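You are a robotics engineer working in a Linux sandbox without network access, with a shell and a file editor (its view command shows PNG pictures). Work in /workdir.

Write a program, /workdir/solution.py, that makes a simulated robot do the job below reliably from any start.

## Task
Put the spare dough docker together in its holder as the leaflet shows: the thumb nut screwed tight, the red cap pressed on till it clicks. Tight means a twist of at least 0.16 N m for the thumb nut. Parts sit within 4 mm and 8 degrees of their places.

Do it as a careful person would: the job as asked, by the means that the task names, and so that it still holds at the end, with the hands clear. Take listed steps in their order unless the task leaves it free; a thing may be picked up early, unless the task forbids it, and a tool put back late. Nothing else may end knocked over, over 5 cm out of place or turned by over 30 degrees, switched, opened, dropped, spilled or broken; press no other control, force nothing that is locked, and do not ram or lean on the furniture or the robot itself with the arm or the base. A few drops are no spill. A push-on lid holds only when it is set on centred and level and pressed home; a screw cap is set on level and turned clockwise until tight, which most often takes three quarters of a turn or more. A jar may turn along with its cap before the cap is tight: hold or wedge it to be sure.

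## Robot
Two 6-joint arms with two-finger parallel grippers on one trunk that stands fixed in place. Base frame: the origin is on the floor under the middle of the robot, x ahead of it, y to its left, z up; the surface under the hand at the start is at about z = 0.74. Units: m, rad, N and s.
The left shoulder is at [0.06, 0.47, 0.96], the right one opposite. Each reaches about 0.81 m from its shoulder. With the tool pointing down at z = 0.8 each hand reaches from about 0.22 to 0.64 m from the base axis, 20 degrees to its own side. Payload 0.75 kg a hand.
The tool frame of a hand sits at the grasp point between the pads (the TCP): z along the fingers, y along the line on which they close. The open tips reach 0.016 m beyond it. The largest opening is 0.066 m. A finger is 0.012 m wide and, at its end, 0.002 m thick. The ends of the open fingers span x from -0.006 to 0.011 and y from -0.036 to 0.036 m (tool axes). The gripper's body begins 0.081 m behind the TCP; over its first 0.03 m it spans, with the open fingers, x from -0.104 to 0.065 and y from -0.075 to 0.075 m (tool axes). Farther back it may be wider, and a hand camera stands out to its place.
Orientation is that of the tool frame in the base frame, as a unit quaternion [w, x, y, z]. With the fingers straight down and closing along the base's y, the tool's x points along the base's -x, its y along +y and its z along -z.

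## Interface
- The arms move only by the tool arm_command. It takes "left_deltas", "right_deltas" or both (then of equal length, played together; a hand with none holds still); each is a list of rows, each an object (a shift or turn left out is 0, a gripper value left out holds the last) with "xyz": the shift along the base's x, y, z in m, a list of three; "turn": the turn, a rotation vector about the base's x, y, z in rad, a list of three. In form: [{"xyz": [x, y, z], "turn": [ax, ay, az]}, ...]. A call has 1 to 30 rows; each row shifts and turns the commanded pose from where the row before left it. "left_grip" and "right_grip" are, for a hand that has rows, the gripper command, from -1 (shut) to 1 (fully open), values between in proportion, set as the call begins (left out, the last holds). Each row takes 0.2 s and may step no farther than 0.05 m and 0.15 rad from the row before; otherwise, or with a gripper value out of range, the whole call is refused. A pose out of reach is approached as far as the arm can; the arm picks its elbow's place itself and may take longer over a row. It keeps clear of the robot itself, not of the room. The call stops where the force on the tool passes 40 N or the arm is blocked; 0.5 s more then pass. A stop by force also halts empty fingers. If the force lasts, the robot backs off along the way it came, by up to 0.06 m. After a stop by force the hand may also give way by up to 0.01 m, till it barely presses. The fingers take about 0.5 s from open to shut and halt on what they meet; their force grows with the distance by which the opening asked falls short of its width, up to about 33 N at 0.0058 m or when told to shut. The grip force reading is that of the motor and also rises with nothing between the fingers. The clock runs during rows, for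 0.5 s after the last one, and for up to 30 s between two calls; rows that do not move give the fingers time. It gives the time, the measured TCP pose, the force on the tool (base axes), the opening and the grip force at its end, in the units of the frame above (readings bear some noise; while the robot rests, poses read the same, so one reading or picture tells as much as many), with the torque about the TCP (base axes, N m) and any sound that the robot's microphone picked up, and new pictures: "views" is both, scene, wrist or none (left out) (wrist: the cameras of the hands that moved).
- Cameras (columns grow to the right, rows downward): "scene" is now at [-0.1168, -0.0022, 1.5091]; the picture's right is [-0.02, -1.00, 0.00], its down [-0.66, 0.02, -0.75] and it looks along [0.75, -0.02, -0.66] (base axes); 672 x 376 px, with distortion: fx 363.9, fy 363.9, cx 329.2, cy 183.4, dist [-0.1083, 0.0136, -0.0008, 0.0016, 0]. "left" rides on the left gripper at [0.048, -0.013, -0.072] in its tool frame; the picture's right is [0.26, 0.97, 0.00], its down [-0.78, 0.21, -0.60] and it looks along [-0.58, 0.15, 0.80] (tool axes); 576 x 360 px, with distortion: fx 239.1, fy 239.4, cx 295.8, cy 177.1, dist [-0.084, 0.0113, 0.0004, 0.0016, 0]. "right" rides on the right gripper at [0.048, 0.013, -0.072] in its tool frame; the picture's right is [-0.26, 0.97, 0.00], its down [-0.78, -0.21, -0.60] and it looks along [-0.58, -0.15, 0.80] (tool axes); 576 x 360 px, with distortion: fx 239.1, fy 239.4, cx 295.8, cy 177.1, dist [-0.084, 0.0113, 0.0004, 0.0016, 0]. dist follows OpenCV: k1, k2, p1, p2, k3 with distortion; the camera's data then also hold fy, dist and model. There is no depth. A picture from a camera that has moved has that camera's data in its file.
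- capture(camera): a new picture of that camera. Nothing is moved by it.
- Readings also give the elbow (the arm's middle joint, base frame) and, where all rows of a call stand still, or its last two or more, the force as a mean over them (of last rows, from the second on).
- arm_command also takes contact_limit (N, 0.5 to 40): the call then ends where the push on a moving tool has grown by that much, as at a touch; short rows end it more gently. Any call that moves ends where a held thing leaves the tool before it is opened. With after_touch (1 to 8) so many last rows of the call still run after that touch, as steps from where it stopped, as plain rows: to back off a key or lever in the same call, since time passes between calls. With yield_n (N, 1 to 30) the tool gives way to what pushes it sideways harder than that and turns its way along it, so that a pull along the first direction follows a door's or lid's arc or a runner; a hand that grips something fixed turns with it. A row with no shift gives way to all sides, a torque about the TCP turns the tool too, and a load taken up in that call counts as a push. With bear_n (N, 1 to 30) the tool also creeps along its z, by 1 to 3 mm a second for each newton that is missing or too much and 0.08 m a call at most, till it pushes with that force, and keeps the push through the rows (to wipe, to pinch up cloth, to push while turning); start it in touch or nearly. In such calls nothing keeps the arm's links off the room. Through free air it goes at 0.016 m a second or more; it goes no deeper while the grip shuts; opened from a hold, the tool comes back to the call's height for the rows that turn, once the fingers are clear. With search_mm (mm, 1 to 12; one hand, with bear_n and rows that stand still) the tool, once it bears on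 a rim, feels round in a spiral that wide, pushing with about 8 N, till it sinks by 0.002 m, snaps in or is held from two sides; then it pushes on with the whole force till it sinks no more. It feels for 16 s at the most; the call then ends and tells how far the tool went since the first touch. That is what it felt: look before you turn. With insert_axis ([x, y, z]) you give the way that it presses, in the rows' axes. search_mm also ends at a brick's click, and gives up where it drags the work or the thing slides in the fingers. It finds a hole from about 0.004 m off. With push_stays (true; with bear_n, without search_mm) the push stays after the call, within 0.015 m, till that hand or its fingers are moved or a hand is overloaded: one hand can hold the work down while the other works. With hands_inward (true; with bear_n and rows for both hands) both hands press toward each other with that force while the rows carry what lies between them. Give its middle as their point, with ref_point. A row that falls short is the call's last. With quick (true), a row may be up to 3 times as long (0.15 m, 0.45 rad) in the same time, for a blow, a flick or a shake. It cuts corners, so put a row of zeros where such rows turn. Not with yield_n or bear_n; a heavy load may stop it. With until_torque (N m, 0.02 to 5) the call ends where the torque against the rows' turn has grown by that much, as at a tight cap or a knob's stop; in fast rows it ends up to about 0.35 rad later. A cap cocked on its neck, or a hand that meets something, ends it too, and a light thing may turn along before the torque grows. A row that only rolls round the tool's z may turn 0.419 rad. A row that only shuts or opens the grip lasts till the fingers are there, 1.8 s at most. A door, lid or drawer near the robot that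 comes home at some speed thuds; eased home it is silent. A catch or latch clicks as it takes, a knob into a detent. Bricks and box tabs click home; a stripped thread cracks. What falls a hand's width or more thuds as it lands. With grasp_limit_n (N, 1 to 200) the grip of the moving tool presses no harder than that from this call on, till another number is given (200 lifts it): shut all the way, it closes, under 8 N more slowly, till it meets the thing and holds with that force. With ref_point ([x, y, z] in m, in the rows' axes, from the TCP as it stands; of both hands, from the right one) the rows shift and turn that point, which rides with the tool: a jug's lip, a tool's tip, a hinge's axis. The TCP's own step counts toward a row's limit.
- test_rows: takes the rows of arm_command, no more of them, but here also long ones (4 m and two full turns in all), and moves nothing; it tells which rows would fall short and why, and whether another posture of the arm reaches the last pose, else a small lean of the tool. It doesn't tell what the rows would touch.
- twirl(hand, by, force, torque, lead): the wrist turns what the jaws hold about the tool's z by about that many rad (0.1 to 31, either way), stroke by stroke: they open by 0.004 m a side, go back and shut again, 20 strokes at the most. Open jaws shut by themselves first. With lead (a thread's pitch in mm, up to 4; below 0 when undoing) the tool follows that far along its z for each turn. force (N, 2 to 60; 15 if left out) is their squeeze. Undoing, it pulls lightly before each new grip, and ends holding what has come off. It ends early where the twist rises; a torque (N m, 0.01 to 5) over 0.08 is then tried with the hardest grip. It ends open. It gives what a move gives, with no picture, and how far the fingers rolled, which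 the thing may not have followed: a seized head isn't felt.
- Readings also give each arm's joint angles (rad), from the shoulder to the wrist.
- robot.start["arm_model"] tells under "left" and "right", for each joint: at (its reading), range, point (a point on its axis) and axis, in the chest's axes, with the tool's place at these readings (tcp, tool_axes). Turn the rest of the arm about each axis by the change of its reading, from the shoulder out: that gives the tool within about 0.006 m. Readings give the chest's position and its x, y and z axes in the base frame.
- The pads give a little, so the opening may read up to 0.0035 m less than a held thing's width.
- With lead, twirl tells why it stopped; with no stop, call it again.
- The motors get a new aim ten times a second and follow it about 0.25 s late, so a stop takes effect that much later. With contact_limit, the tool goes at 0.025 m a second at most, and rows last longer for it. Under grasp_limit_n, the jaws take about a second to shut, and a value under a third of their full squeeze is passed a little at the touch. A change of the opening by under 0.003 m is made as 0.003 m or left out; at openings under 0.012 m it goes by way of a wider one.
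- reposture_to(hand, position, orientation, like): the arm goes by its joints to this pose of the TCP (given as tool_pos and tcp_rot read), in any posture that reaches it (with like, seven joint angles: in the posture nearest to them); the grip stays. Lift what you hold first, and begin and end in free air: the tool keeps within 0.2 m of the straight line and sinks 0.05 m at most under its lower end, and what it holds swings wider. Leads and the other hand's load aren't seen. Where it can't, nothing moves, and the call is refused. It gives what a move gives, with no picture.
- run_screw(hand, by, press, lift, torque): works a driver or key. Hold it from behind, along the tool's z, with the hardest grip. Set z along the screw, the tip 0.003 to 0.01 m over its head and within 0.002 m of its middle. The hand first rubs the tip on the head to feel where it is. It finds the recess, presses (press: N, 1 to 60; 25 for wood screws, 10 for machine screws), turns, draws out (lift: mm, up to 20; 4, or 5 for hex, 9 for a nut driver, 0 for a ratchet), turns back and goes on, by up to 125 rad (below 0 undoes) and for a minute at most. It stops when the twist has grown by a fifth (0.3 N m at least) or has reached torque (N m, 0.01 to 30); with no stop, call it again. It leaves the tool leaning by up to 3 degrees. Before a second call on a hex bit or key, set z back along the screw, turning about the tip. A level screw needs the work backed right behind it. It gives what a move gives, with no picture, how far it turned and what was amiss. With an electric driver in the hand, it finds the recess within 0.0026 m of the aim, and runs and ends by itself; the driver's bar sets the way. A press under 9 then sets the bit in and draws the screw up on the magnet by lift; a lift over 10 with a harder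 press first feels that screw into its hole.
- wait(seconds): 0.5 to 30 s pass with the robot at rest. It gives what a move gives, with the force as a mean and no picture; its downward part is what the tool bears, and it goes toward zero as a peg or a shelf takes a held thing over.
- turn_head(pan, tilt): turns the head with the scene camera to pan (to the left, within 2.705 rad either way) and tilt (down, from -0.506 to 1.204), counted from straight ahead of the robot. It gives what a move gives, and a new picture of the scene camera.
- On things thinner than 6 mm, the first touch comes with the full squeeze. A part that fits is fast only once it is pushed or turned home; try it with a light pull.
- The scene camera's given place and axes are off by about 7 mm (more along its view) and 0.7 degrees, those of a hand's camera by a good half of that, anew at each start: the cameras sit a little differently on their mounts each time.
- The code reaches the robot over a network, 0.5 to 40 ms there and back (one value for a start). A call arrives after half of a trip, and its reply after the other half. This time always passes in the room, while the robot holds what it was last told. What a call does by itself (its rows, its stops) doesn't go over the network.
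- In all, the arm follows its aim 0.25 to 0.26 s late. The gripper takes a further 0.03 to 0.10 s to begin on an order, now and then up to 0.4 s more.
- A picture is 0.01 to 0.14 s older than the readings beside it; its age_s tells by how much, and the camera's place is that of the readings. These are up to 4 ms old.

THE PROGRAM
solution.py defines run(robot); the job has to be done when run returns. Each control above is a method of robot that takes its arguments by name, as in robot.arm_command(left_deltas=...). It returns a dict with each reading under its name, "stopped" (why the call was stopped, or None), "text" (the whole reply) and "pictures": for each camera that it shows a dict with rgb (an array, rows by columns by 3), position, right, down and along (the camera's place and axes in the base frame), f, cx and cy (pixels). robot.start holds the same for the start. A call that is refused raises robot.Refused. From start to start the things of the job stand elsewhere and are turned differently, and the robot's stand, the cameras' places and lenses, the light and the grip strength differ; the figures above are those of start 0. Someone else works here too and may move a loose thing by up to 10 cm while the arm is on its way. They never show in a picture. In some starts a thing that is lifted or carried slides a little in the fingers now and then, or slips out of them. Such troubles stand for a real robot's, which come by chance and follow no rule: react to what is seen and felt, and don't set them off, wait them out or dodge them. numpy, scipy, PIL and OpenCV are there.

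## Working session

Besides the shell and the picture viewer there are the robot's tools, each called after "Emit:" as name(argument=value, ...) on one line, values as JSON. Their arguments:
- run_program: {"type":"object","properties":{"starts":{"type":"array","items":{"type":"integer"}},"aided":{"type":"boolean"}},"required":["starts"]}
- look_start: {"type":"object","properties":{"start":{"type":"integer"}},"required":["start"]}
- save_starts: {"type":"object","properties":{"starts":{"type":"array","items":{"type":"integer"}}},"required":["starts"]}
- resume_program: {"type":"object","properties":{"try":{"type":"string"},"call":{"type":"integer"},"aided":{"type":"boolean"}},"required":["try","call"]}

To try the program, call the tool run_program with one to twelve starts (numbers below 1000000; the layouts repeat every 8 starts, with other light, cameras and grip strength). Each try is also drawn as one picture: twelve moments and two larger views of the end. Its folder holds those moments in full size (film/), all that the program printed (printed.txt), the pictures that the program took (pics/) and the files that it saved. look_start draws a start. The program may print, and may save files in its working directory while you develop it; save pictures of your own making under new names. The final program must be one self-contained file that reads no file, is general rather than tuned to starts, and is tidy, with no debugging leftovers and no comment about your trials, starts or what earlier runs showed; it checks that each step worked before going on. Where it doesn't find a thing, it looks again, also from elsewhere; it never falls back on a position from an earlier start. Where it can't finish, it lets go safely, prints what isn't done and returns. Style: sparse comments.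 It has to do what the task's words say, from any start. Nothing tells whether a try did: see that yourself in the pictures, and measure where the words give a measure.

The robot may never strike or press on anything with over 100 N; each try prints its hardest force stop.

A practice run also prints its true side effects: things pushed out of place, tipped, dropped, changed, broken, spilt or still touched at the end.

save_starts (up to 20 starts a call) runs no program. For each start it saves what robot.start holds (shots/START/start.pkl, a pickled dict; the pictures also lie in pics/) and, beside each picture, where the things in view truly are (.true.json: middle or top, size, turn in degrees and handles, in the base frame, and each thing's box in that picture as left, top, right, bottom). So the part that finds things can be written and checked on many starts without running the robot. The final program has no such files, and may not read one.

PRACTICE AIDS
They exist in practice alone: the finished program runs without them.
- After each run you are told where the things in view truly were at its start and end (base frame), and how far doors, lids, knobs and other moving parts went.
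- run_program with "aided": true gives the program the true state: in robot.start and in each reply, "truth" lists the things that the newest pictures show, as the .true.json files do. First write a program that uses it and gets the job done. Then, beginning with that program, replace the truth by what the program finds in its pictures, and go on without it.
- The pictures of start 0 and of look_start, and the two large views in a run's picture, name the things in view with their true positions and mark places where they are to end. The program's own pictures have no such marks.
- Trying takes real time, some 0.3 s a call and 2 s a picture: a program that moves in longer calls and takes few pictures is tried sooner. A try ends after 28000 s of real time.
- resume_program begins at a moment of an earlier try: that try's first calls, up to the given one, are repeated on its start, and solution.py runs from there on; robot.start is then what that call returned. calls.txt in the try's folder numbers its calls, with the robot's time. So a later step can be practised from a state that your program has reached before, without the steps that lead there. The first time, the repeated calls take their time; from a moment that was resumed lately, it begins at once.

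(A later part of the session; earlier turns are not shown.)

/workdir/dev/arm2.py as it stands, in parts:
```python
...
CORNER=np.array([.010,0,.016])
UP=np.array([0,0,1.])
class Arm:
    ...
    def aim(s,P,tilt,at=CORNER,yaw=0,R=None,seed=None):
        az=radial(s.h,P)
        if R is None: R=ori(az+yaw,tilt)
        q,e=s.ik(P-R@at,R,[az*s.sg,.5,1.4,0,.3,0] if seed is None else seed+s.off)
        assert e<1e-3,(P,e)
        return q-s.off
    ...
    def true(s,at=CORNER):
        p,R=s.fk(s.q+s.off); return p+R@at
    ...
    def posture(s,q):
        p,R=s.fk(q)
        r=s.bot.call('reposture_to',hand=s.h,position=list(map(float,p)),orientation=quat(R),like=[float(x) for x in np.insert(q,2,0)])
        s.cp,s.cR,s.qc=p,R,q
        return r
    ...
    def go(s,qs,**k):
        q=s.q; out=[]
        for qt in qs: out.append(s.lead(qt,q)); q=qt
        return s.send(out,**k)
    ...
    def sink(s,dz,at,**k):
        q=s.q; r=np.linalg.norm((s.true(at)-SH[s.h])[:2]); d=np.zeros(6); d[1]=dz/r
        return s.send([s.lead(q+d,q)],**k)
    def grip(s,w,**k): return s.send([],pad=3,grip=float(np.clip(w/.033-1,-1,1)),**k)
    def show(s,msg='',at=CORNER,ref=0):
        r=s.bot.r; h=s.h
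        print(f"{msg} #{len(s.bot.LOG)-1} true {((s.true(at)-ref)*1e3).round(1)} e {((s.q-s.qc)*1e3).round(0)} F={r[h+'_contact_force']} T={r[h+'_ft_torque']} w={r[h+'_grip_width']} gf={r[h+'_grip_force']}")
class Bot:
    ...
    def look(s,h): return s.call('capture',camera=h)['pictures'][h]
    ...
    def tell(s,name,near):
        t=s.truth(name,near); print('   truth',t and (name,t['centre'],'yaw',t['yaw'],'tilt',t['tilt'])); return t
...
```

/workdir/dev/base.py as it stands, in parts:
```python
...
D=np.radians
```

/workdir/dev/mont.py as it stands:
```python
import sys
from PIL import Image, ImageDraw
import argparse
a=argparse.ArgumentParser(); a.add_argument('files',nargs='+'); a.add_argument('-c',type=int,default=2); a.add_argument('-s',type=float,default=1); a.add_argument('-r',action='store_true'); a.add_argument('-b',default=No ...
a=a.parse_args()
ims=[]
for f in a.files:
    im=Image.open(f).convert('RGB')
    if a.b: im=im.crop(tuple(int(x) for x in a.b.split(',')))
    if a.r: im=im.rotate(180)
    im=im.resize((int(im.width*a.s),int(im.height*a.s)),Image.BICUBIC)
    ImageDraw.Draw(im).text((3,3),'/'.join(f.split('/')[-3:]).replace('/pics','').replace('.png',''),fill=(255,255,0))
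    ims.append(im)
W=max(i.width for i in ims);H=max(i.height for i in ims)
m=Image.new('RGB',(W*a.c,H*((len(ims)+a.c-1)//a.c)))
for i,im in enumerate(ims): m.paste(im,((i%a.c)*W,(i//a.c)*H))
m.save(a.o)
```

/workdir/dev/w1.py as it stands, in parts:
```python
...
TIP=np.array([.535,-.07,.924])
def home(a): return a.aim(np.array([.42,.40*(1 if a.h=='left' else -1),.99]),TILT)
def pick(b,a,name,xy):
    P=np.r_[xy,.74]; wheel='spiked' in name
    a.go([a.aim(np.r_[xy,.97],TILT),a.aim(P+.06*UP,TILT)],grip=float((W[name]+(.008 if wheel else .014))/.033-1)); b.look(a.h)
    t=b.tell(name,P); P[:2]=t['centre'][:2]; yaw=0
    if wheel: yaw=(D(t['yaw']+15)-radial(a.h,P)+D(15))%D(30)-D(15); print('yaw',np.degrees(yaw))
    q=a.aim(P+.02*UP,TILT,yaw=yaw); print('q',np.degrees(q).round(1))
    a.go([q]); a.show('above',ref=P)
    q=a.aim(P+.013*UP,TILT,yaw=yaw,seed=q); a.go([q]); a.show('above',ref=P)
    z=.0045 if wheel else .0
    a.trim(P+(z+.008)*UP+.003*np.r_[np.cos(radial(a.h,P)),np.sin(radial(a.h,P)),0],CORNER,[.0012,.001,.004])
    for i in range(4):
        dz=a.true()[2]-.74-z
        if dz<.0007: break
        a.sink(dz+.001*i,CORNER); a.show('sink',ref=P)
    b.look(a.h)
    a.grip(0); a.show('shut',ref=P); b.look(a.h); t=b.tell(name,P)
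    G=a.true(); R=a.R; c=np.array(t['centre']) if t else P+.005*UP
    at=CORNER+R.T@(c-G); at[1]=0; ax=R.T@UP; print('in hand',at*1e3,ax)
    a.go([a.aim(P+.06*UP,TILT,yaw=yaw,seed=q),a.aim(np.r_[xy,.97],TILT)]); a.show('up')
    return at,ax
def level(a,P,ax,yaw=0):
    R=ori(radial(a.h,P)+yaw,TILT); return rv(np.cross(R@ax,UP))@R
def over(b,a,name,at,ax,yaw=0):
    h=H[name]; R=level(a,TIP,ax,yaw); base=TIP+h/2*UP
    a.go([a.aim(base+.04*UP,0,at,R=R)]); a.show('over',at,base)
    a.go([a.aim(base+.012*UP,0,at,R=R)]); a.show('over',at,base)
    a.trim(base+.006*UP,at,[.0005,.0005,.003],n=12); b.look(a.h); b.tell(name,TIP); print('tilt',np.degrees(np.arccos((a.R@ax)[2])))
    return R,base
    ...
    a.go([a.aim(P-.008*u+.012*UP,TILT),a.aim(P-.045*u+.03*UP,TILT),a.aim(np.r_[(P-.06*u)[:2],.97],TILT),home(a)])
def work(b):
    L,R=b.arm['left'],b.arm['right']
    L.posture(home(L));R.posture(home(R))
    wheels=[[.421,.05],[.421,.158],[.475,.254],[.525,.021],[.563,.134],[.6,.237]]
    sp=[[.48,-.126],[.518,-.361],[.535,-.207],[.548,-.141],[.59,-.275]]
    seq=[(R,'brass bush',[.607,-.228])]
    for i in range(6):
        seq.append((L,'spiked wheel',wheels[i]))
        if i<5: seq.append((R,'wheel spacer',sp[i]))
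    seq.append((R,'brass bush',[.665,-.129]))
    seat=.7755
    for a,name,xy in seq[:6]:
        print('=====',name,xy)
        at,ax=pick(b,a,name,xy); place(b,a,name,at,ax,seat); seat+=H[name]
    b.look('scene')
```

```bash
cd /workdir; cat runs/008_start8/printed.txt | cut -c1-170 | head -190; ls runs/008_start8/pics
```

```text
===== brass bush [0.607, -0.228]
   truth ('brass bush', [0.607, -0.228, 0.744], 'yaw', -76.0, 'tilt', 0)
q [23.5 43.3 96.6  0.3 -7.7 -4.5]
above #5 true [ 0.9  0.1 17.5] e [ -6.  12.   8. -44.   6.  44.] F=[-3.5, -0.6, 2.0] T=[-0.05, 0.12, -0.03] w=0.0299 gf=0.1
above #6 true [-0.5 -1.   8.8] e [ -5.  12.  -6. -18.   8.  16.] F=[0.4, 0.0, 1.6] T=[-0.07, 0.09, -0.01] w=0.0299 gf=0.0
     trim 0 [ 3.9  0.7 -0.8] [ -5.  12.  -6. -18.   8.  16.]
     trim 1 [ 1.   1.7 -3.8] [ -0.  20.   5.  19.  14. -19.]
     trim 2 [ 0.6 -0.1 -4.1] [ -4.  21.   4. -30.   2.  28.]
     trim 3 [2.6 0.4 1.5] [  0.   6.   6.  16.   2. -16.]
     trim 4 [1.2 0.4 0. ] [-0. 20.  5.  0. 15. -1.]
     trim 5 [ 1.   0.5 -0.2] [-0. 20.  5.  0. 15.  0.]
sink #12 true [-0.3 -0.3  1.5] e [-0.  2.  5. -9.  2.  8.] F=[-2.0, -1.7, 5.1] T=[-0.02, 0.1, 0.07] w=0.0299 gf=0.1
sink #13 true [-0.3 -0.1  1.5] e [ 1. -0.  5.  9.  2. -8.] F=[-5.5, -1.7, 7.4] T=[0.06, 0.07, 0.14] w=0.0299 gf=1.0
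sink #14 true [-0.3 -0.2  1.5] e [ 0. -2.  5.  2.  2. -0.] F=[-7.0, -4.3, 8.9] T=[0.07, 0.13, 0.14] w=0.0299 gf=0.0
sink #15 true [-0.2  0.   1.5] e [-0. -3.  5. -4.  2.  5.] F=[-6.0, -2.6, 8.7] T=[0.22, -0.05, 0.08] w=0.0299 gf=0.0
shut #17 true [-2.3  5.   1.4] e [ 9. -3.  3. -6.  4. 10.] F=[-5.0, -0.9, 5.7] T=[0.15, -0.1, 0.02] w=0.0147 gf=26.0
   truth ('brass bush', [0.606, -0.224, 0.745], 'yaw', -77.0, 'tilt', 0)
in hand [ 6.7812  0.     14.2223] [-0.7557  0.0029 -0.6549]
up #19 true [ 606.7 -228.5  970.3] e [ 0. 35. 13. -2.  1.  2.] F=[0.7, 0.4, -3.1] T=[0.04, -0.13, -0.02] w=0.0147 gf=25.6
over #20 true [-2.1  0.7 37.5] e [ 0.  6. 15.  2.  4. -7.] F=[-3.3, -2.8, 0.0] T=[0.02, -0.09, 0.02] w=0.0147 gf=26.4
over #21 true [-1.7 -1.3  8.5] e [ 3.  3.  9. -1.  1. -1.] F=[0.2, 1.1, 1.5] T=[-0.09, 0.06, 0.0] w=0.0147 gf=26.2
     trim 0 [ 2.2 -0.1 -2.5] [ 3.  3.  9. -1.  1. -1.]
     trim 1 [-0.2 -0.5 -4.3] [-0. 22.  8.  9.  1. -9.]
     trim 2 [1.1 0.1 2.8] [ 3.  7.  6. -9.  9.  9.]
     trim 3 [0.4 0.6 1.9] [ 0. 21.  6. -9. 10.  7.]
     trim 4 [0.5 0.6 1.8] [-3. 20.  6. -3.  2.  3.]
     trim 5 [0.4 0.5 1.9] [-3. 21.  6.  0.  0.  0.]
     trim 6 [ 0.5 -0.4  2.2] [-2. 21.  6. -5.  2.  7.]
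     trim 7 [ 0.5 -0.7  2.1] [ 0. 21.  5.  5. 11. -5.]
     trim 8 [ 0.9 -0.2  2.5] [ 2. 21.  7.  5.  2. -5.]
     trim 9 [-0.  -0.1  1.4] [ 0. 21.  5. -5.  8.  5.]
   truth ('brass bush', [0.536, -0.069, 0.933], 'yaw', -62.0, 'tilt', 1)
tilt 0.4583680600021575
sink #32 true [-0.8 -0.7 -2.9] e [-0. 10.  0.  0. 16. -2.] F=[-2.6, -2.4, -0.3] T=[0.07, -0.08, -0.02] w=0.0147 gf=26.1
sink #33 true [-1.  -1.7 -9.6] e [  0.   8.   6. -11.   5.  12.] F=[-3.3, -2.2, -0.1] T=[0.11, -0.14, 0.04] w=0.0147 gf=26.2
sink #34 true [ -1.1  -2.3 -16.3] e [ 0.  9.  4. -7.  4.  6.] F=[-2.3, -2.0, 0.6] T=[0.06, -0.04, -0.01] w=0.0147 gf=25.8
   truth ('brass bush', [0.535, -0.072, 0.912], 'yaw', -62.0, 'tilt', 2)
down #36 true [ -1.8  -0.6 105. ] e [  2.   4.   3. -14.   8.  15.] F=[0.4, 1.0, 1.5] T=[-0.08, 0.03, 0.0] w=0.0147 gf=26.2
down #37 true [-1.9 -1.2 76.9] e [  1.   4.   4. -14.   6.  14.] F=[0.5, 1.2, 1.1] T=[-0.08, 0.05, 0.04] w=0.0147 gf=26.5
down #38 true [-2.  -2.  48.9] e [  0.   3.   6. -42.   5.  43.] F=[-0.1, 0.1, 1.8] T=[-0.06, 0.07, 0.01] w=0.0147 gf=25.7
down #39 true [-0.3  1.4 24.4] e [   6.    4.    3.  215.    7. -213.] F=[0.6, 0.3, 1.2] T=[-0.03, 0.08, -0.05] w=0.0147 gf=26.6
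down #40 true [-0.   0.7  1.9] e [  2.   5.  10.  52.  13. -52.] F=[-3.3, -2.6, 3.0] T=[-0.06, 0.14, -0.06] w=0.0147 gf=26.0
   truth ('brass bush', [0.536, -0.07, 0.781], 'yaw', -62.0, 'tilt', 0)
   truth ('brass bush', [0.536, -0.07, 0.78], 'yaw', -62.0, 'tilt', 0)
   truth ('docker frame', [0.626, -0.07, 0.838], 'yaw', -90.0, 'tilt', 0)
===== spiked wheel [0.421, 0.05]
   truth ('spiked wheel', [0.421, 0.05, 0.745], 'yaw', -72.0, 'tilt', 0)
yaw -7.679843451374577
q [  45.3   38.2  108.3  154.1   16.9 -158. ]
above #48 true [ 0.8 -0.9 20.4] e [  3.   5.   8. -12. -10.   9.] F=[-2.4, 1.5, 1.9] T=[0.09, 0.04, 0.02] w=0.0439 gf=0.1
above #49 true [-1.5  1.5  9.1] e [ 3. 10. -1. -1. -4.  5.] F=[-0.5, 0.4, 2.0] T=[0.09, 0.02, 0.05] w=0.0439 gf=0.0
     trim 0 [5.1 0.1 3.4] [ 3. 10. -1. -1. -4.  5.]
     trim 1 [ 0.8  4.3 -1.8] [ -0.  19.   6. -16.  -5.  15.]
     trim 2 [ 1.7 -0.6 -1. ] [  0.  19.   6. -16.  -3.  13.]
     trim 3 [ 0.4 -0.5 -2.5] [ 0. 19.  5. 11. -9. -7.]
sink #53 true [-0.5  0.6  7. ] e [ -0.  -1.   5. -11.  -1.  10.] F=[-0.6, -0.8, 2.7] T=[-0.02, -0.03, -0.01] w=0.0439 gf=0.1
sink #54 true [-1.3  1.   5.5] e [ 0. -0.  5. -7.  0.  9.] F=[-0.7, 0.0, 2.9] T=[-0.13, 0.02, 0.03] w=0.0439 gf=0.4
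sink #55 true [-1.3  1.   5.5] e [-0. -1.  5. -0.  2. -0.] F=[-0.3, 0.2, 3.0] T=[-0.03, 0.0, 0.0] w=0.0439 gf=0.3
sink #56 true [-1.9  1.3  4.2] e [-0. -1.  6. -5.  2. 10.] F=[-1.4, 1.2, 4.6] T=[-0.08, 0.03, 0.05] w=0.0442 gf=0.2
shut #58 true [-1.  -0.2  5.2] e [ 2. -0.  2.  9.  4. -2.] F=[-1.8, 1.6, 6.5] T=[0.02, 0.11, -0.05] w=0.0334 gf=26.0
   truth ('spiked wheel', [0.421, 0.045, 0.745], 'yaw', -85.0, 'tilt', 0)
in hand [ 7.2049  0.     19.6632] [-0.7601 -0.0284 -0.6492]
up #61 true [420.9  51.2 972.4] e [ -5.  28.  15.   9.   1. -11.] F=[0.4, -0.4, -3.2] T=[-0.12, -0.03, 0.03] w=0.0334 gf=26.4
over #62 true [-1.2  0.6 34.6] e [ 3.  5. 25. -3. -6. -2.] F=[-5.5, 5.2, -1.6] T=[-0.03, -0.1, 0.01] w=0.0334 gf=26.4
over #63 true [-1.5  1.2  6.8] e [ 3.  1. 16. -5. -3.  3.] F=[0.9, -0.1, 1.4] T=[0.14, 0.06, -0.03] w=0.0334 gf=26.3
     trim 0 [ 1.9  0.3 -0.8] [ 3.  1. 16. -5. -3.  3.]
     trim 1 [1.3 0.  2.3] [-0. 23. 21.  2. -4. -4.]
     trim 2 [0.5 0.2 2.1] [ 0. 23.  8.  2.  7. -1.]
   truth ('spiked wheel', [0.534, -0.072, 0.934], 'yaw', -77.0, 'tilt', 2)
tilt 0.5182630981279367
sink #67 true [-1.1  1.2 -2.1] e [-0.  2. 15. -0. -3.  1.] F=[-1.7, 1.4, 2.3] T=[0.04, -0.06, -0.02] w=0.0334 gf=26.5
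sink #68 true [-0.4  1.8 -2.8] e [-1. -1.  8.  0. -1.  0.] F=[0.1, -0.8, 3.7] T=[0.12, -0.01, 0.0] w=0.0334 gf=26.3
sink #69 true [-1.   2.4 -8.7] e [-1.  5.  9.  5.  2. -3.] F=[-1.3, 1.0, 2.3] T=[0.03, -0.03, 0.01] w=0.0334 gf=26.2
sink #70 true [ -0.9   3.5 -15.2] e [-1.  6.  9.  0.  0.  0.] F=[-0.8, 1.3, 0.6] T=[-0.05, -0.02, 0.02] w=0.0334 gf=25.9
   truth ('spiked wheel', [0.534, -0.069, 0.914], 'yaw', -77.0, 'tilt', 1)
down #72 true [-0.9  1.3 95.2] e [  1.   6.   2. -12.   9.   8.] F=[0.7, -0.3, 2.3] T=[0.08, 0.06, 0.0] w=0.0334 gf=26.0
down #73 true [-0.7  1.4 65.3] e [-1.  9. -2.  3. 12. -9.] F=[0.8, -0.6, 1.5] T=[0.07, 0.09, 0.0] w=0.0334 gf=26.2
down #74 true [-0.9  2.6 33.7] e [-1.  8.  7. -4.  2.  1.] F=[-0.3, -0.1, 2.2] T=[0.09, 0.03, -0.06] w=0.0334 gf=26.0
down #75 true [-0.5  0.9  5.1] e [-0.  9. 14. -2.  9. -1.] F=[-4.4, 4.3, 1.7] T=[-0.02, -0.01, 0.01] w=0.0334 gf=26.1
down #76 true [-0.1  0.4  1. ] e [-0.  5. 15. -0.  6. -1.] F=[-1.5, 2.7, 2.6] T=[0.17, 0.1, -0.03] w=0.0334 gf=25.9
   truth ('spiked wheel', [0.535, -0.071, 0.791], 'yaw', -77.0, 'tilt', 1)
   truth ('spiked wheel', [0.535, -0.071, 0.79], 'yaw', -77.0, 'tilt', 1)
   truth ('docker frame', [0.625, -0.07, 0.838], 'yaw', -89.0, 'tilt', 1)
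===== wheel spacer [0.48, -0.126]
   truth ('wheel spacer', [0.48, -0.126, 0.744], 'yaw', -65.0, 'tilt', 0)
q [ 39.   37.2 110.9   0.3 -16.   -4.5]
above #84 true [ 0.4 -0.4 22.6] e [-4. -4. 14. -3. 16.  1.] F=[-2.0, -1.7, 2.2] T=[-0.1, 0.08, 0.0] w=0.0357 gf=0.1
above #85 true [-0.2 -0.4 16.4] e [-2. -6. 18. 10. 13. -9.] F=[-1.8, -2.2, 2.1] T=[-0.08, 0.07, 0.04] w=0.0357 gf=0.1
     trim 0 [ 3.4  0.2 -8.4] [-2. -6. 18. 10. 13. -9.]
     trim 1 [ 0.3 -0.  -2.7] [ 0. -2.  9. -2.  5.  2.]
sink #87 true [-1.6 -0.3  1.9] e [ -0.  -0.   9. -12.  -2.  10.] F=[0.1, 0.1, 1.7] T=[0.01, 0.03, 0.0] w=0.0357 gf=0.0
sink #88 true [-1.7 -0.6  1.6] e [ 0. -1.  6.  5.  1. -1.] F=[0.3, -0.8, 3.8] T=[-0.07, 0.1, 0.06] w=0.0359 gf=0.1
sink #89 true [-1.7 -0.6  1.5] e [ 0. -1.  7.  2. -5.  0.] F=[-0.3, 0.3, 4.7] T=[0.09, -0.05, 0.0] w=0.0357 gf=0.1
sink #90 true [-1.7 -0.6  1.5] e [ 0. -4.  6.  0.  2.  0.] F=[0.2, 0.4, 6.4] T=[0.04, 0.08, 0.05] w=0.0357 gf=0.0
shut #92 true [-1.6 -0.3  1.5] e [ 0. -4.  4. -0.  2.  0.] F=[-2.6, -2.2, 7.5] T=[0.02, -0.01, -0.03] w=0.0205 gf=26.4
   truth ('wheel spacer', [0.48, -0.125, 0.745], 'yaw', -65.0, 'tilt', 0)
in hand [ 5.9492  0.     15.346 ] [-0.7741  0.004  -0.633 ]
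up #94 true [ 479.5 -125.3  973.5] e [ 1. 29.  8.  4.  8.  0.] F=[1.2, 1.7, -2.0] T=[-0.03, -0.04, 0.0] w=0.0205 gf=26.1
over #95 true [-0.1 -0.3 39.4] e [-2.  5. 11. -9.  3.  7.] F=[-3.6, -2.9, -0.8] T=[0.13, -0.1, -0.04] w=0.0205 gf=26.1
over #96 true [-1.8 -0.6 11.3] e [ 3.  1.  1.  5. 13. -8.] F=[-0.4, 1.0, 1.7] T=[-0.11, 0.06, 0.03] w=0.0205 gf=26.6
     trim 0 [ 1.8 -0.7 -5.3] [ 3.  1.  1.  5. 13. -8.]
     trim 1 [ 1.6 -0.7  1.7] [ 3.  4.  6.  2. 17. -1.]
     trim 2 [0.7 0.6 0.9] [  3.  21.   6. -12.  13.  13.]
     trim 3 [ 0.5 -0.8  0.4] [-1. 20.  7. -5.  8.  4.]
     trim 4 [ 0.5 -1.   0.3] [  3.  21.   5.  17.   2. -17.]
     trim 5 [ 0.5 -0.9  0.3] [ 4. 21.  6. -0.  2. -0.]
     trim 6 [ 0.5 -0.2  0.2] [ 3. 21.  5.  5. 11. -7.]
   truth ('wheel spacer', [0.534, -0.07, 0.934], 'yaw', -64.0, 'tilt', 0)
tilt 0.33238027262999437
sink #104 true [-0.6 -0.7 -0. ] e [-0.  7.  5. -3.  4.  3.] F=[-1.8, -1.5, 0.0] T=[0.01, -0.1, 0.02] w=0.0205 gf=25.9
sink #105 true [-0.4 -1.4 -5.3] e [  0.   6.   5. -14.   2.  12.] F=[-1.4, -0.9, 0.6] T=[0.04, -0.03, 0.0] w=0.0205 gf=25.6
sink #106 true [ -0.1  -2.2 -10.8] e [  0.   7.   5. -16.   3.  12.] F=[-1.6, -2.9, 1.0] T=[0.04, 0.06, -0.02] w=0.0205 gf=26.5
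   truth ('wheel spacer', [0.535, -0.072, 0.917], 'yaw', -65.0, 'tilt', 2)
down #108 true [-1.2 -2.  91.7] e [-1.  2.  7. -4.  3.  5.] F=[1.2, 0.8, 1.6] T=[-0.1, 0.04, 0.02] w=0.0205 gf=26.0
down #109 true [-1.  -1.7 63.8] e [ -1.   5.   1. -13.   9.  13.] F=[0.7, 0.0, 2.2] T=[-0.05, 0.1, 0.01] w=0.0205 gf=25.9
down #110 true [-1.6 -0.5 36.5] e [   2.    5.    1. -409.    7.  413.] F=[0.3, 0.2, 1.8] T=[-0.07, 0.05, 0.05] w=0.0205 gf=26.2
down #111 true [-0.3  0.1 11.5] e [  2.   4.  16.  86.   4. -83.] F=[-2.4, -1.4, 2.0] T=[-0.01, 0.1, -0.04] w=0.0205 gf=26.2
down #112 true [-0.8  0.3  1.3] e [  2.   5.  17.  22.   3. -21.] F=[-2.8, -1.9, 1.9] T=[-0.06, 0.08, -0.02] w=0.0205 gf=25.7
   truth ('wheel spacer', [0.535, -0.07, 0.8], 'yaw', -65.0, 'tilt', 0)
   truth ('wheel spacer', [0.535, -0.07, 0.799], 'yaw', -65.0, 'tilt', 0)
   truth ('docker frame', [0.625, -0.07, 0.838], 'yaw', -89.0, 'tilt', 0)
===== spiked wheel [0.421, 0.158]
   truth ('spiked wheel', [0.421, 0.158, 0.745], 'yaw', -59.0, 'tilt', 0)
yaw -3.1642615551720708
q [ 38.2  31.  126.6  -4.9 -26.4   5.2]
above #119 true [-0.6 -0.6 20.9] e [ 7.  1. 16. 15.  7. -9.] F=[-2.2, 1.8, 1.6] T=[0.09, 0.08, 0.02] w=0.0444 gf=0.0
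above #120 true [ 0.1  0.2 13.4] e [ 2.  3. 15.  4.  4. -2.] F=[-2.3, 1.5, 2.0] T=[0.04, 0.08, 0.05] w=0.0444 gf=0.0
     trim 0 [ 3.  -0.2 -0.9] [ 2.  3. 15.  4.  4. -2.]
     trim 1 [-0.2  0.3 -4.3] [-1. 18.  5. -5.  5.  1.]
     trim 2 [ 1.4  0.2 -1.6] [ 0.  2.  9.  4. -7. -3.]
     trim 3 [ 1.1  0.2 -3. ] [ 1. 17. 11. 10.  0. -9.]
sink #124 true [-2.9  1.4  5.4] e [ 0.  3.  9. -2. -5.  2.] F=[1.3, -1.4, 2.3] T=[0.08, 0.04, -0.04] w=0.0444 gf=0.3
sink #125 true [-2.5  1.7  5.2] e [-1.  2.  6.  0. -3. -4.] F=[0.8, -1.2, 3.0] T=[0.04, 0.06, 0.02] w=0.0444 gf=0.4
shut #127 true [-2.7  1.5  5.1] e [-1.  2.  6. -3. -3. -2.] F=[-0.7, 0.3, 4.6] T=[-0.09, -0.11, 0.06] w=0.0329 gf=25.8
   truth ('spiked wheel', [0.417, 0.158, 0.745], 'yaw', -60.0, 'tilt', 0)
in hand [10.0078  0.     16.1952] [-0.7667 -0.0003 -0.642 ]
up #129 true [418.3 160.4 972.3] e [-2. 16. 25. -6. -2.  7.] F=[1.1, -0.5, -3.4] T=[-0.09, -0.07, 0.02] w=0.0329 gf=25.7
over #130 true [-2.4  0.4 34.4] e [ 0.  4. 25. -5. -2.  1.] F=[-5.9, 5.8, -1.2] T=[-0.04, -0.07, 0.03] w=0.0329 gf=26.4
over #131 true [-0.4  0.2  4.9] e [ 3. 13. -0. -2.  5.  0.] F=[0.8, -0.2, 0.9] T=[0.07, 0.07, -0.01] w=0.0329 gf=25.8
     trim 0 [0.4 0.2 1.1] [ 3. 13. -0. -2.  5.  0.]
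   truth ('spiked wheel', [0.534, -0.072, 0.933], 'yaw', -64.0, 'tilt', 0)
tilt 0.5749471541505409
sink #133 true [-0.1  0.4 -4.6] e [-0. 12.  7. -3. -3.  2.] F=[-2.4, 3.6, 0.1] T=[-0.1, -0.05, -0.03] w=0.0329 gf=26.3
sink #134 true [ -0.1   0.9 -12.2] e [-0.  8. 10. -0. -3.  0.] F=[-1.3, 1.2, 1.0] T=[-0.02, 0.02, 0.0] w=0.0329 gf=26.8
   truth ('spiked wheel', [0.535, -0.071, 0.916], 'yaw', -64.0, 'tilt', 1)
down #136 true [-0.9  1.2 79.1] e [ 0.  7. -1. -2. 13.  5.] F=[0.3, -0.3, 1.6] T=[0.06, 0.02, 0.01] w=0.0329 gf=26.3
down #137 true [-0.6  2.5 47.2] e [ -3.   9.   4.  12.   8. -12.] F=[1.7, -1.5, 1.4] T=[0.04, 0.04, -0.03] w=0.0329 gf=25.3
down #138 true [-0.5  3.2 15.9] e [-2.  7.  7. -2.  5. -2.] F=[-1.1, 1.9, 1.4] T=[0.02, 0.08, -0.01] w=0.0329 gf=26.2
down #139 true [-0.2  1.6  0.9] e [-0.  2. 12. -9.  7.  9.] F=[-3.1, 4.0, 3.9] T=[0.12, 0.07, -0.04] w=0.0329 gf=26.1
   truth ('spiked wheel', [0.534, -0.07, 0.809], 'yaw', -64.0, 'tilt', 0)
   truth ('spiked wheel', [0.535, -0.069, 0.809], 'yaw', -63.0, 'tilt', 0)
   truth ('docker frame', [0.625, -0.071, 0.838], 'yaw', -91.0, 'tilt', 0)
===== wheel spacer [0.518, -0.361]
   truth ('wheel spacer', [0.518, -0.361, 0.744], 'yaw', -82.0, 'tilt', 0)
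q [ 13.   30.8 127.6   0.2 -26.2  -4.4]
above #147 true [ 2.3 -0.8 23.1] e [ -4.  -1.  11. -13.   8.  10.] F=[-2.9, -1.7, 2.0] T=[-0.02, -0.06, 0.01] w=0.0345 gf=0.1
above #148 true [ 1.5 -0.7 15.5] e [-5. -2. 12. -4. 13.  9.] F=[-1.7, -1.5, 2.4] T=[-0.02, 0.1, 0.05] w=0.0345 gf=0.1
     trim 0 [ 1.7  1.  -7.5] [-5. -2. 12. -4. 13.  9.]
     trim 1 [-0.4  0.8 -2.1] [ 0. -1.  5. -1. 10. -0.]
sink #150 true [ 0.  -0.9  2.9] e [-0. -2.  7.  0. -1.  0.] F=[1.7, 0.7, 0.2] T=[-0.02, -0.02, 0.0] w=0.0345 gf=0.1
sink #151 true [-0.7 -1.   1.3] e [ 0. -1.  6. -0.  0.  0.] F=[0.6, 0.5, 2.8] T=[-0.07, 0.11, -0.03] w=0.0345 gf=0.0
sink #152 true [-0.8 -1.1  1.4] e [ 0. -3.  7.  1. -2. -1.] F=[-2.1, 0.0, 5.7] T=[-0.13, 0.13, -0.02] w=0.0345 gf=0.0
sink #153 true [-0.7 -1.   1.4] e [ 0. -4.  6. -0. -3. -0.] F=[-2.5, -0.8, 7.2] T=[0.03, 0.0, 0.09] w=0.0345 gf=0.0
shut #155 true [-0.7 -0.5  1.5] e [ 2. -4.  6.  2. -3. -2.] F=[-1.2, -1.1, 6.2] T=[-0.03, 0.03, 0.04] w=0.0207 gf=26.3
   truth ('wheel spacer', [0.519, -0.362, 0.745], 'yaw', -82.0, 'tilt', 0)
in hand [ 6.2803  0.     14.9285] [-0.7666  0.0024 -0.6422]
up #157 true [ 517.9 -360.1  972.4] e [  1.  26.  14.  13.  -5. -14.] F=[1.9, 0.5, -2.1] T=[0.0, -0.04, 0.04] w=0.0207 gf=26.3
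over #158 true [-5.4 -0.  37.3] e [  4.  -5.  36.  -6. -11.   8.] F=[-3.3, -2.9, -1.0] T=[0.12, -0.06, 0.01] w=0.0207 gf=26.1
over #159 true [-2.4 -1.9  8.4] e [  1.   0.  15.  13.  -4. -13.] F=[0.7, 0.4, 1.5] T=[-0.02, 0.07, 0.01] w=0.0207 gf=26.1
     trim 0 [ 3.  -0.1 -2.4] [  1.   0.  15.  13.  -4. -13.]
     trim 1 [ 1.1  0.  -4. ] [-0. 21. 10.  2.  7. -1.]
     trim 2 [ 0.7 -0.1 -1. ] [0. 0. 9. 0. 6. 1.]
     trim 3 [ 0.  -0.6 -1.6] [  2.  21.   6. -18.   6.  19.]
     trim 4 [ 0.1 -0.9 -1.7] [ 3. 20.  7.  7.  1. -5.]
     trim 5 [ 0.2 -1.1 -1.6] [ 5. 21.  6.  4.  2. -3.]
     trim 6 [ 0.7 -1.2 -0.7] [ 5. 21.  8.  5.  2. -6.]
     trim 7 [-0.3  0.1 -1.9] [  6.  21.   5. -16.   5.  18.]
   truth ('wheel spacer', [0.536, -0.07, 0.937], 'yaw', -55.0, 'tilt', 2)
tilt 1.533608797112641
sink #168 true [ 0.6 -0.7  2.6] e [ -0.   6.   7. -15.   0.  14.] F=[0.2, -0.2, 1.5] T=[-0.09, 0.04, 0.0] w=0.0207 gf=26.1
sink #169 true [ 0.9 -1.2 -0.7] e [  0.   3.   5. -14.   2.  16.] F=[-0.5, -0.9, 4.3] T=[-0.02, 0.11, -0.01] w=0.0207 gf=25.7
sink #170 true [ 1.9 -0.5 -0.4] e [ 0.  1. -1. -2.  4.  3.] F=[-4.6, -3.6, 5.7] T=[0.08, -0.07, 0.01] w=0.0207 gf=26.1
sink #171 true [ 2.7  0.3 -0.6] e [ 0.  1. -0.  0.  5.  0.] F=[-4.7, -4.6, 5.2] T=[0.12, -0.06, 0.02] w=0.0207 gf=25.3
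sink #172 true [ 2.9  0.6 -0.4] e [ 0. -2.  4. -2.  2.  2.] F=[-3.8, -4.3, 5.0] T=[0.11, -0.05, -0.02] w=0.0207 gf=25.2
sink #173 true [ 3.   0.6 -0.5] e [-0. -2.  4.  0.  4.  0.] F=[-4.9, -4.7, 5.5] T=[0.1, -0.03, 0.02] w=0.0207 gf=25.4
   truth ('wheel spacer', [0.538, -0.069, 0.928], 'yaw', -56.0, 'tilt', 0)
000_left.json
000_left.png
000_right.json
000_right.png
000_scene.json
000_scene.png
005_right.json
005_right.png
018_right.json
018_right.png
021_right.json
021_right.png
036_right.json
036_right.png
041_right.json
041_right.png
048_right.json
048_right.png
051_right.json
051_right.png
056_left.json
056_left.png
069_left.json
069_left.png
072_left.json
072_left.png
081_left.json
081_left.png
087_left.json
087_left.png
094_left.json
094_left.png
096_left.json
096_left.png
101_right.json
101_right.png
110_right.json
110_right.png
113_right.json
113_right.png
124_right.json
124_right.png
129_right.json
129_right.png
136_right.json
136_right.png
138_right.json
138_right.png
142_left.json
142_left.png
151_left.json
151_left.png
153_left.json
153_left.png
158_left.json
158_left.png
161_left.json
161_left.png
167_left.json
167_left.png
169_left.json
169_left.png
174_right.json
174_right.png
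183_right.json
183_right.png
185_right.json
185_right.png
197_right.json
197_right.png
204_right.json
204_right.png
```

```bash
cd /workdir
python3 dev/mont.py -r -s 1.4 runs/008_start8/pics/{069_left,072_left,081_left,094_left,197_right,204_right}.png
```

```text
(no output)
```

View /tmp/m.png

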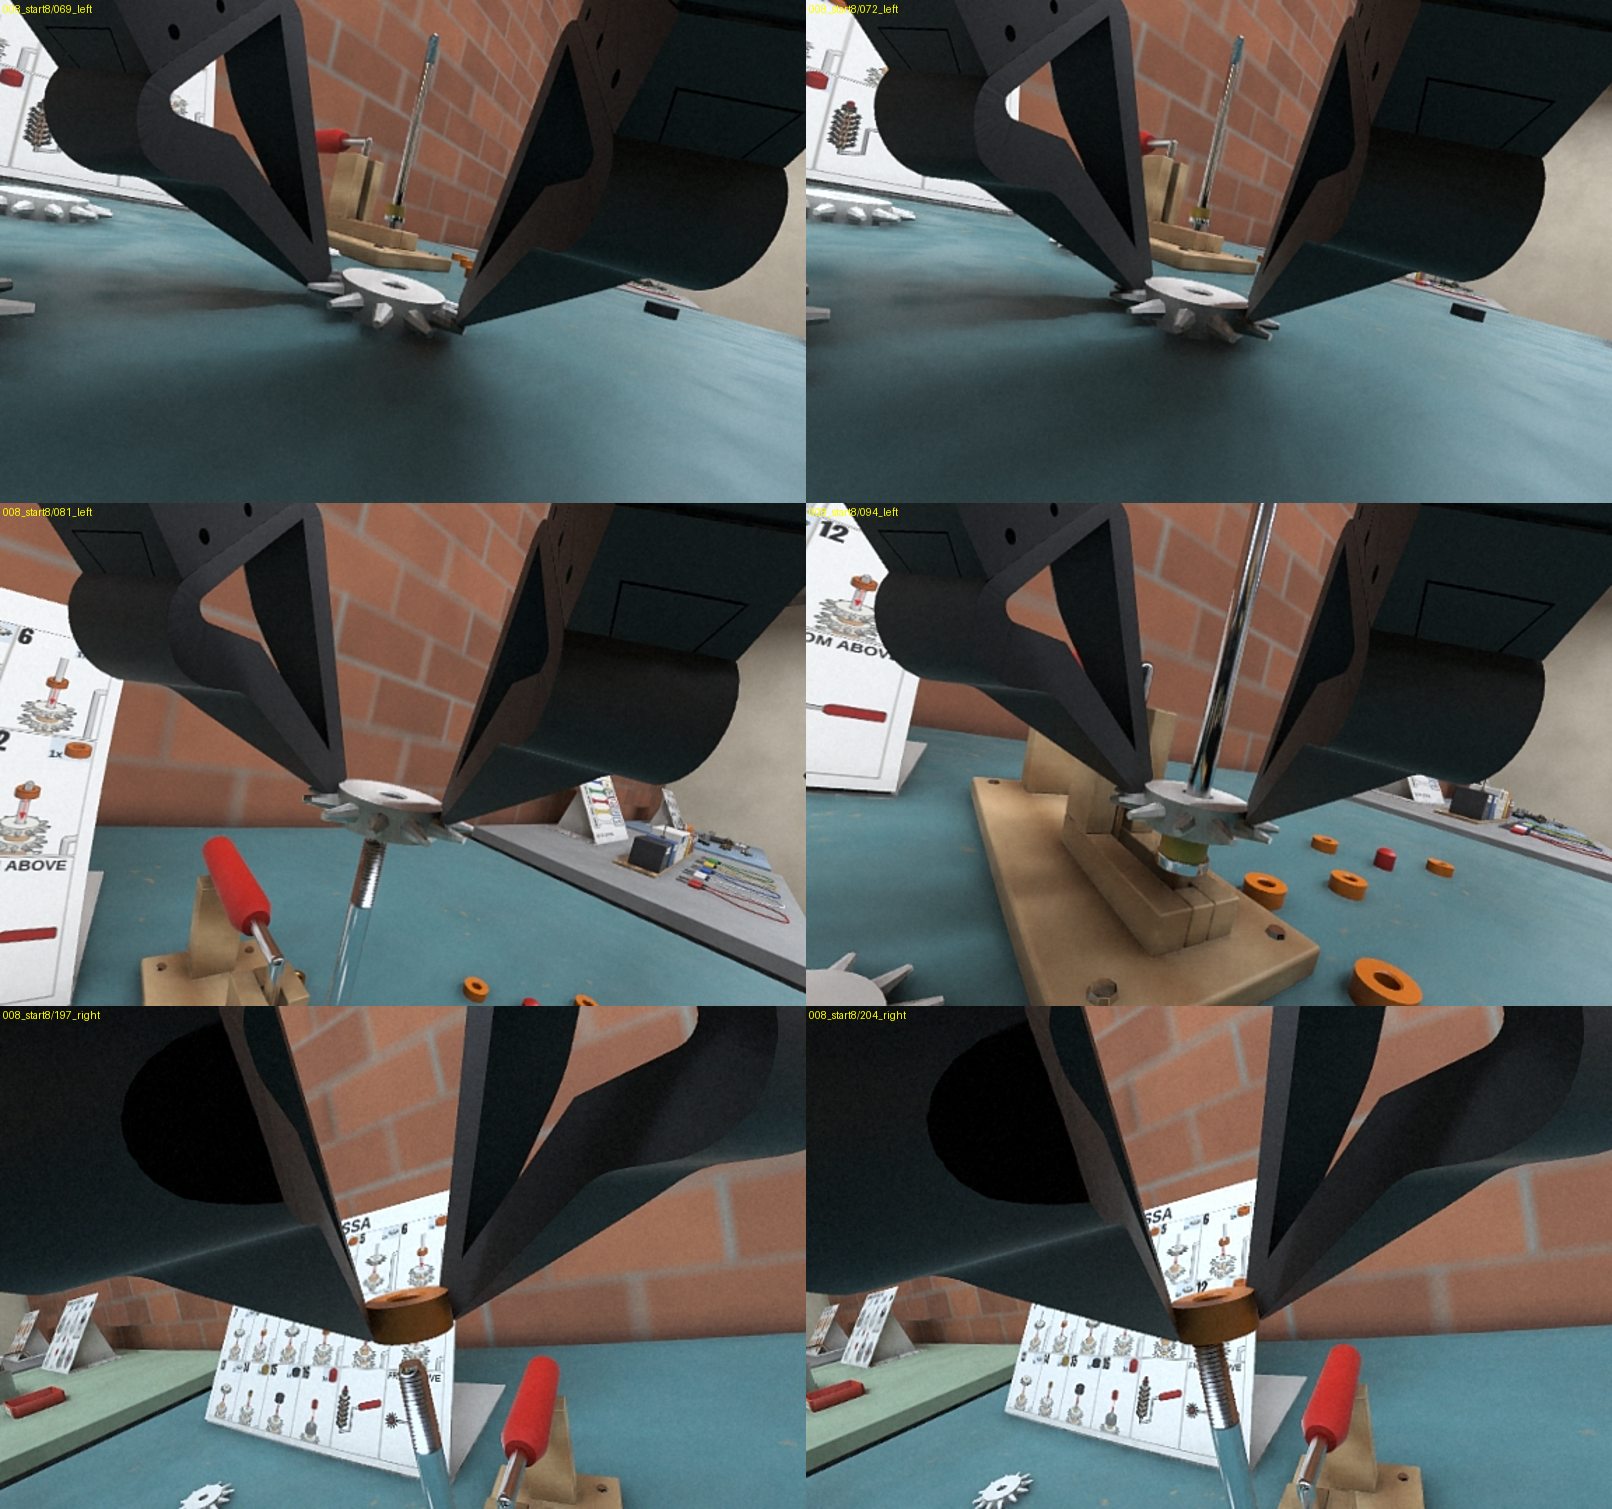

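```bash
cd /workdir; python3 - <<'E'
s=open('dev/w1.py').read()
s=s[:s.index('def work(b)')]
s=s.replace("""        if dz<.0007: break
        a.sink(dz+.001*i,CORNER)""","""        if dz<.0007: break
        a.sink(dz+.0005*i,CORNER)""").replace("z=.0045 if wheel else .0\n","z=.005 if wheel else .0018\n")
s=s.replace("P+(z+.008)*UP+.003*","P+(z+.009)*UP+.002*")
open('dev/w1lib.py','w').write(s)
E
cat > dev/w2.py <<'E'
def work(b):
    L,a=b.arm['left'],b.arm['right']
    L.posture(home(L));a.posture(home(a))
    name='thumb nut'
    at,ax=pick(b,a,name,[.356,-.3])
    for y in (-70,-50,-30,0,30,50,70):
        try: print(y,np.degrees(a.aim(TIP,0,at,R=level(a,TIP,ax,D(y)))).round(0))
        except AssertionError: print(y,'no')
    R,base=over(b,a,name,at,ax,D(45))
    for i in range(7):
        a.sink(.003,at); a.show('sink',at,base)
    b.look(a.h); b.tell(name,TIP); b.tell('docker frame',TIP)
    for y in (30,15,0,-15,-30,-45):
        z=a.true(at)[2]-.002
        a.go([a.aim(np.r_[TIP[:2],z],0,at,R=level(a,TIP,ax,D(y)),seed=a.q)]); a.show(f'yaw {y}',at,base)
        if y%45==0: b.look(a.h); b.tell(name,TIP); b.tell('docker frame',TIP)
    a.grip(.042); a.show('open',at,base);b.look(a.h); b.tell(name,TIP); b.tell('docker frame',TIP)
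E
cat dev/base.py dev/arm2.py dev/w1lib.py dev/w2.py > solution.py
```

```text
(no output)
```

Emit:
run_program(starts=[8], aided=true)

```text
start 8: the program ran to its end; ended at 43 s after 32 calls; force stops 0; side effects: none; picture: runs/009_start8/film.png
truly, at the start (base frame, m): brass bush middle [0.665, -0.129, 0.744], turned -69.0 degrees; spiked wheel middle [0.421, 0.05, 0.745], turned -72.0 degrees; wheel spacer middle [0.48, -0.126, 0.744], turned -65.0 degrees; spiked wheel middle [0.421, 0.158, 0.745], turned -59.0 degrees; wheel spacer middle [0.548, -0.141, 0.744], turned -106.0 degrees; spiked wheel middle [0.475, 0.254, 0.745], turned -92.0 degrees; wheel spacer middle [0.518, -0.361, 0.744], turned -82.0 degrees; spiked wheel middle [0.525, 0.021, 0.745], turned -48.0 degrees; wheel spacer middle [0.535, -0.207, 0.744], turned -79.0 degrees; spiked wheel middle [0.563, 0.134, 0.745], turned -75.0 degrees; wheel spacer middle [0.59, -0.275, 0.744], turned -83.0 degrees; spiked wheel middle [0.6, 0.237, 0.745], turned -36.0 degrees; brass bush middle [0.607, -0.228, 0.744], turned -76.0 degrees; thumb nut middle [0.356, -0.3, 0.746], turned -129.0 degrees; axle cap middle [0.547, -0.299, 0.748], turned -114.0 degrees; docker frame middle [0.626, -0.07, 0.838], turned -90.0 degrees
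truly, at the end (base frame, m): brass bush middle [0.665, -0.129, 0.744], turned -69.0 degrees; spiked wheel middle [0.421, 0.05, 0.745], turned -72.0 degrees; wheel spacer middle [0.48, -0.126, 0.744], turned -65.0 degrees; spiked wheel middle [0.421, 0.158, 0.745], turned -59.0 degrees; wheel spacer middle [0.548, -0.141, 0.744], turned -106.0 degrees; spiked wheel middle [0.475, 0.254, 0.745], turned -92.0 degrees; wheel spacer middle [0.518, -0.361, 0.744], turned -82.0 degrees; spiked wheel middle [0.525, 0.021, 0.745], turned -48.0 degrees; wheel spacer middle [0.535, -0.207, 0.744], turned -79.0 degrees; spiked wheel middle [0.563, 0.134, 0.745], turned -75.0 degrees; wheel spacer middle [0.59, -0.275, 0.744], turned -83.0 degrees; spiked wheel middle [0.6, 0.237, 0.745], turned -36.0 degrees; brass bush middle [0.607, -0.228, 0.744], turned -76.0 degrees; thumb nut middle [0.535, -0.07, 0.913], turned -166.0 degrees; axle cap middle [0.547, -0.299, 0.748], turned -114.0 degrees; docker frame middle [0.626, -0.071, 0.838], turned -91.0 degrees
.  8. -4. -9.  6.  0.] F=[1.2, 0.5, 1.0] T=[-0.04, 0.07, 0.14] w=0.0283 gf=26.4
     trim 0 [ 0.1  0.1 -2.9] [ 4.  8. -4. -9.  6.  0.]
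   truth ('thumb nut', [0.533, -0.069, 0.939], 'yaw', -75.0, 'tilt', 0)
tilt 0.3946262328596652
sink #15 true [-0.2 -1.1  2.3] e [-0.  8.  7. -4.  2.  0.] F=[-3.1, -1.7, 0.2] T=[0.03, -0.02, -0.03] w=0.0283 gf=26.0
sink #16 true [-0.3 -1.3 -0.7] e [ 0.  4.  5. -2.  2.  0.] F=[-2.6, -2.1, 2.1] T=[0.02, 0.04, 0.07] w=0.0283 gf=25.6
sink #17 true [-0.2 -1.  -0.5] e [ 0. -0.  4. -0.  2. -0.] F=[-5.0, -1.7, 4.8] T=[0.04, 0.01, 0.07] w=0.0283 gf=26.5
sink #18 true [-0.2 -1.  -0.6] e [ 0. -1.  5.  0.  2. -0.] F=[-4.5, -1.8, 4.0] T=[0.02, 0.02, 0.03] w=0.0283 gf=26.0
sink #19 true [ 0.1 -0.8 -1. ] e [ 0.  0.  5.  0.  0. -0.] F=[-1.1, -1.3, 3.2] T=[0.05, 0.06, 0.03] w=0.0283 gf=25.5
sink #20 true [ 0.2 -0.9 -1.2] e [-0. -1.  6. -0.  2. -0.] F=[0.0, -0.3, 3.7] T=[0.04, 0.1, 0.04] w=0.0283 gf=26.0
sink #21 true [ 0.4 -1.  -1.2] e [-0. -1.  6. -0.  1.  0.] F=[-0.8, -0.9, 3.4] T=[0.0, 0.08, 0.09] w=0.0283 gf=25.6
   truth ('thumb nut', [0.533, -0.07, 0.929], 'yaw', -75.0, 'tilt', 1)
   truth ('docker frame', [0.625, -0.07, 0.838], 'yaw', -90.0, 'tilt', 0)
yaw 30 #23 true [  0.4  -2.1 -10.7] e [ -5.  49.  -6. -16.  12.  18.] F=[6.3, 3.2, -3.3] T=[-0.01, 0.21, 0.12] w=0.0283 gf=26.1
yaw 15 #24 true [ -0.7  -0.7 -17.3] e [-4. 44. -4.  2. 13. -0.] F=[6.9, 3.1, -2.7] T=[0.03, 0.22, 0.06] w=0.0283 gf=25.9
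yaw 0 #25 true [ -0.7  -0.5 -17.6] e [-2. 31.  5.  1.  0.  5.] F=[4.1, 2.1, -0.9] T=[-0.02, 0.25, 0.04] w=0.0283 gf=26.0
   truth ('thumb nut', [0.534, -0.07, 0.913], 'yaw', -121.0, 'tilt', 0)
   truth ('docker frame', [0.625, -0.071, 0.838], 'yaw', -90.0, 'tilt', 0)
yaw -15 #27 true [ -1.2   1.6 -17.8] e [  1.   2.  11.   7.   1. -10.] F=[-4.2, -5.6, 2.4] T=[0.11, 0.04, 0.11] w=0.0283 gf=26.0
yaw -30 #28 true [ -0.8   1.8 -17.9] e [-0.  1. 13.  5. -5. -7.] F=[-5.0, -3.5, 2.6] T=[0.03, 0.06, 0.09] w=0.0283 gf=25.8
yaw -45 #29 true [ -0.2   2.1 -18. ] e [-0.  2. 14. -1. -8. -2.] F=[-1.8, -4.4, 2.9] T=[0.09, 0.05, 0.13] w=0.0283 gf=25.5
   truth ('thumb nut', [0.535, -0.07, 0.913], 'yaw', -166.0, 'tilt', 0)
   truth ('docker frame', [0.626, -0.071, 0.838], 'yaw', -91.0, 'tilt', 0)
open #31 true [ -0.9   0.8 -22.4] e [-0.  9. 13.  2. -1.  1.] F=[-3.5, -4.7, 0.5] T=[0.06, -0.05, 0.09] w=0.0421 gf=0.0
   truth ('thumb nut', [0.535, -0.07, 0.913], 'yaw', -166.0, 'tilt', 0)
   truth ('docker frame', [0.626, -0.071, 0.838], 'yaw', -91.0, 'tilt', 0)
```

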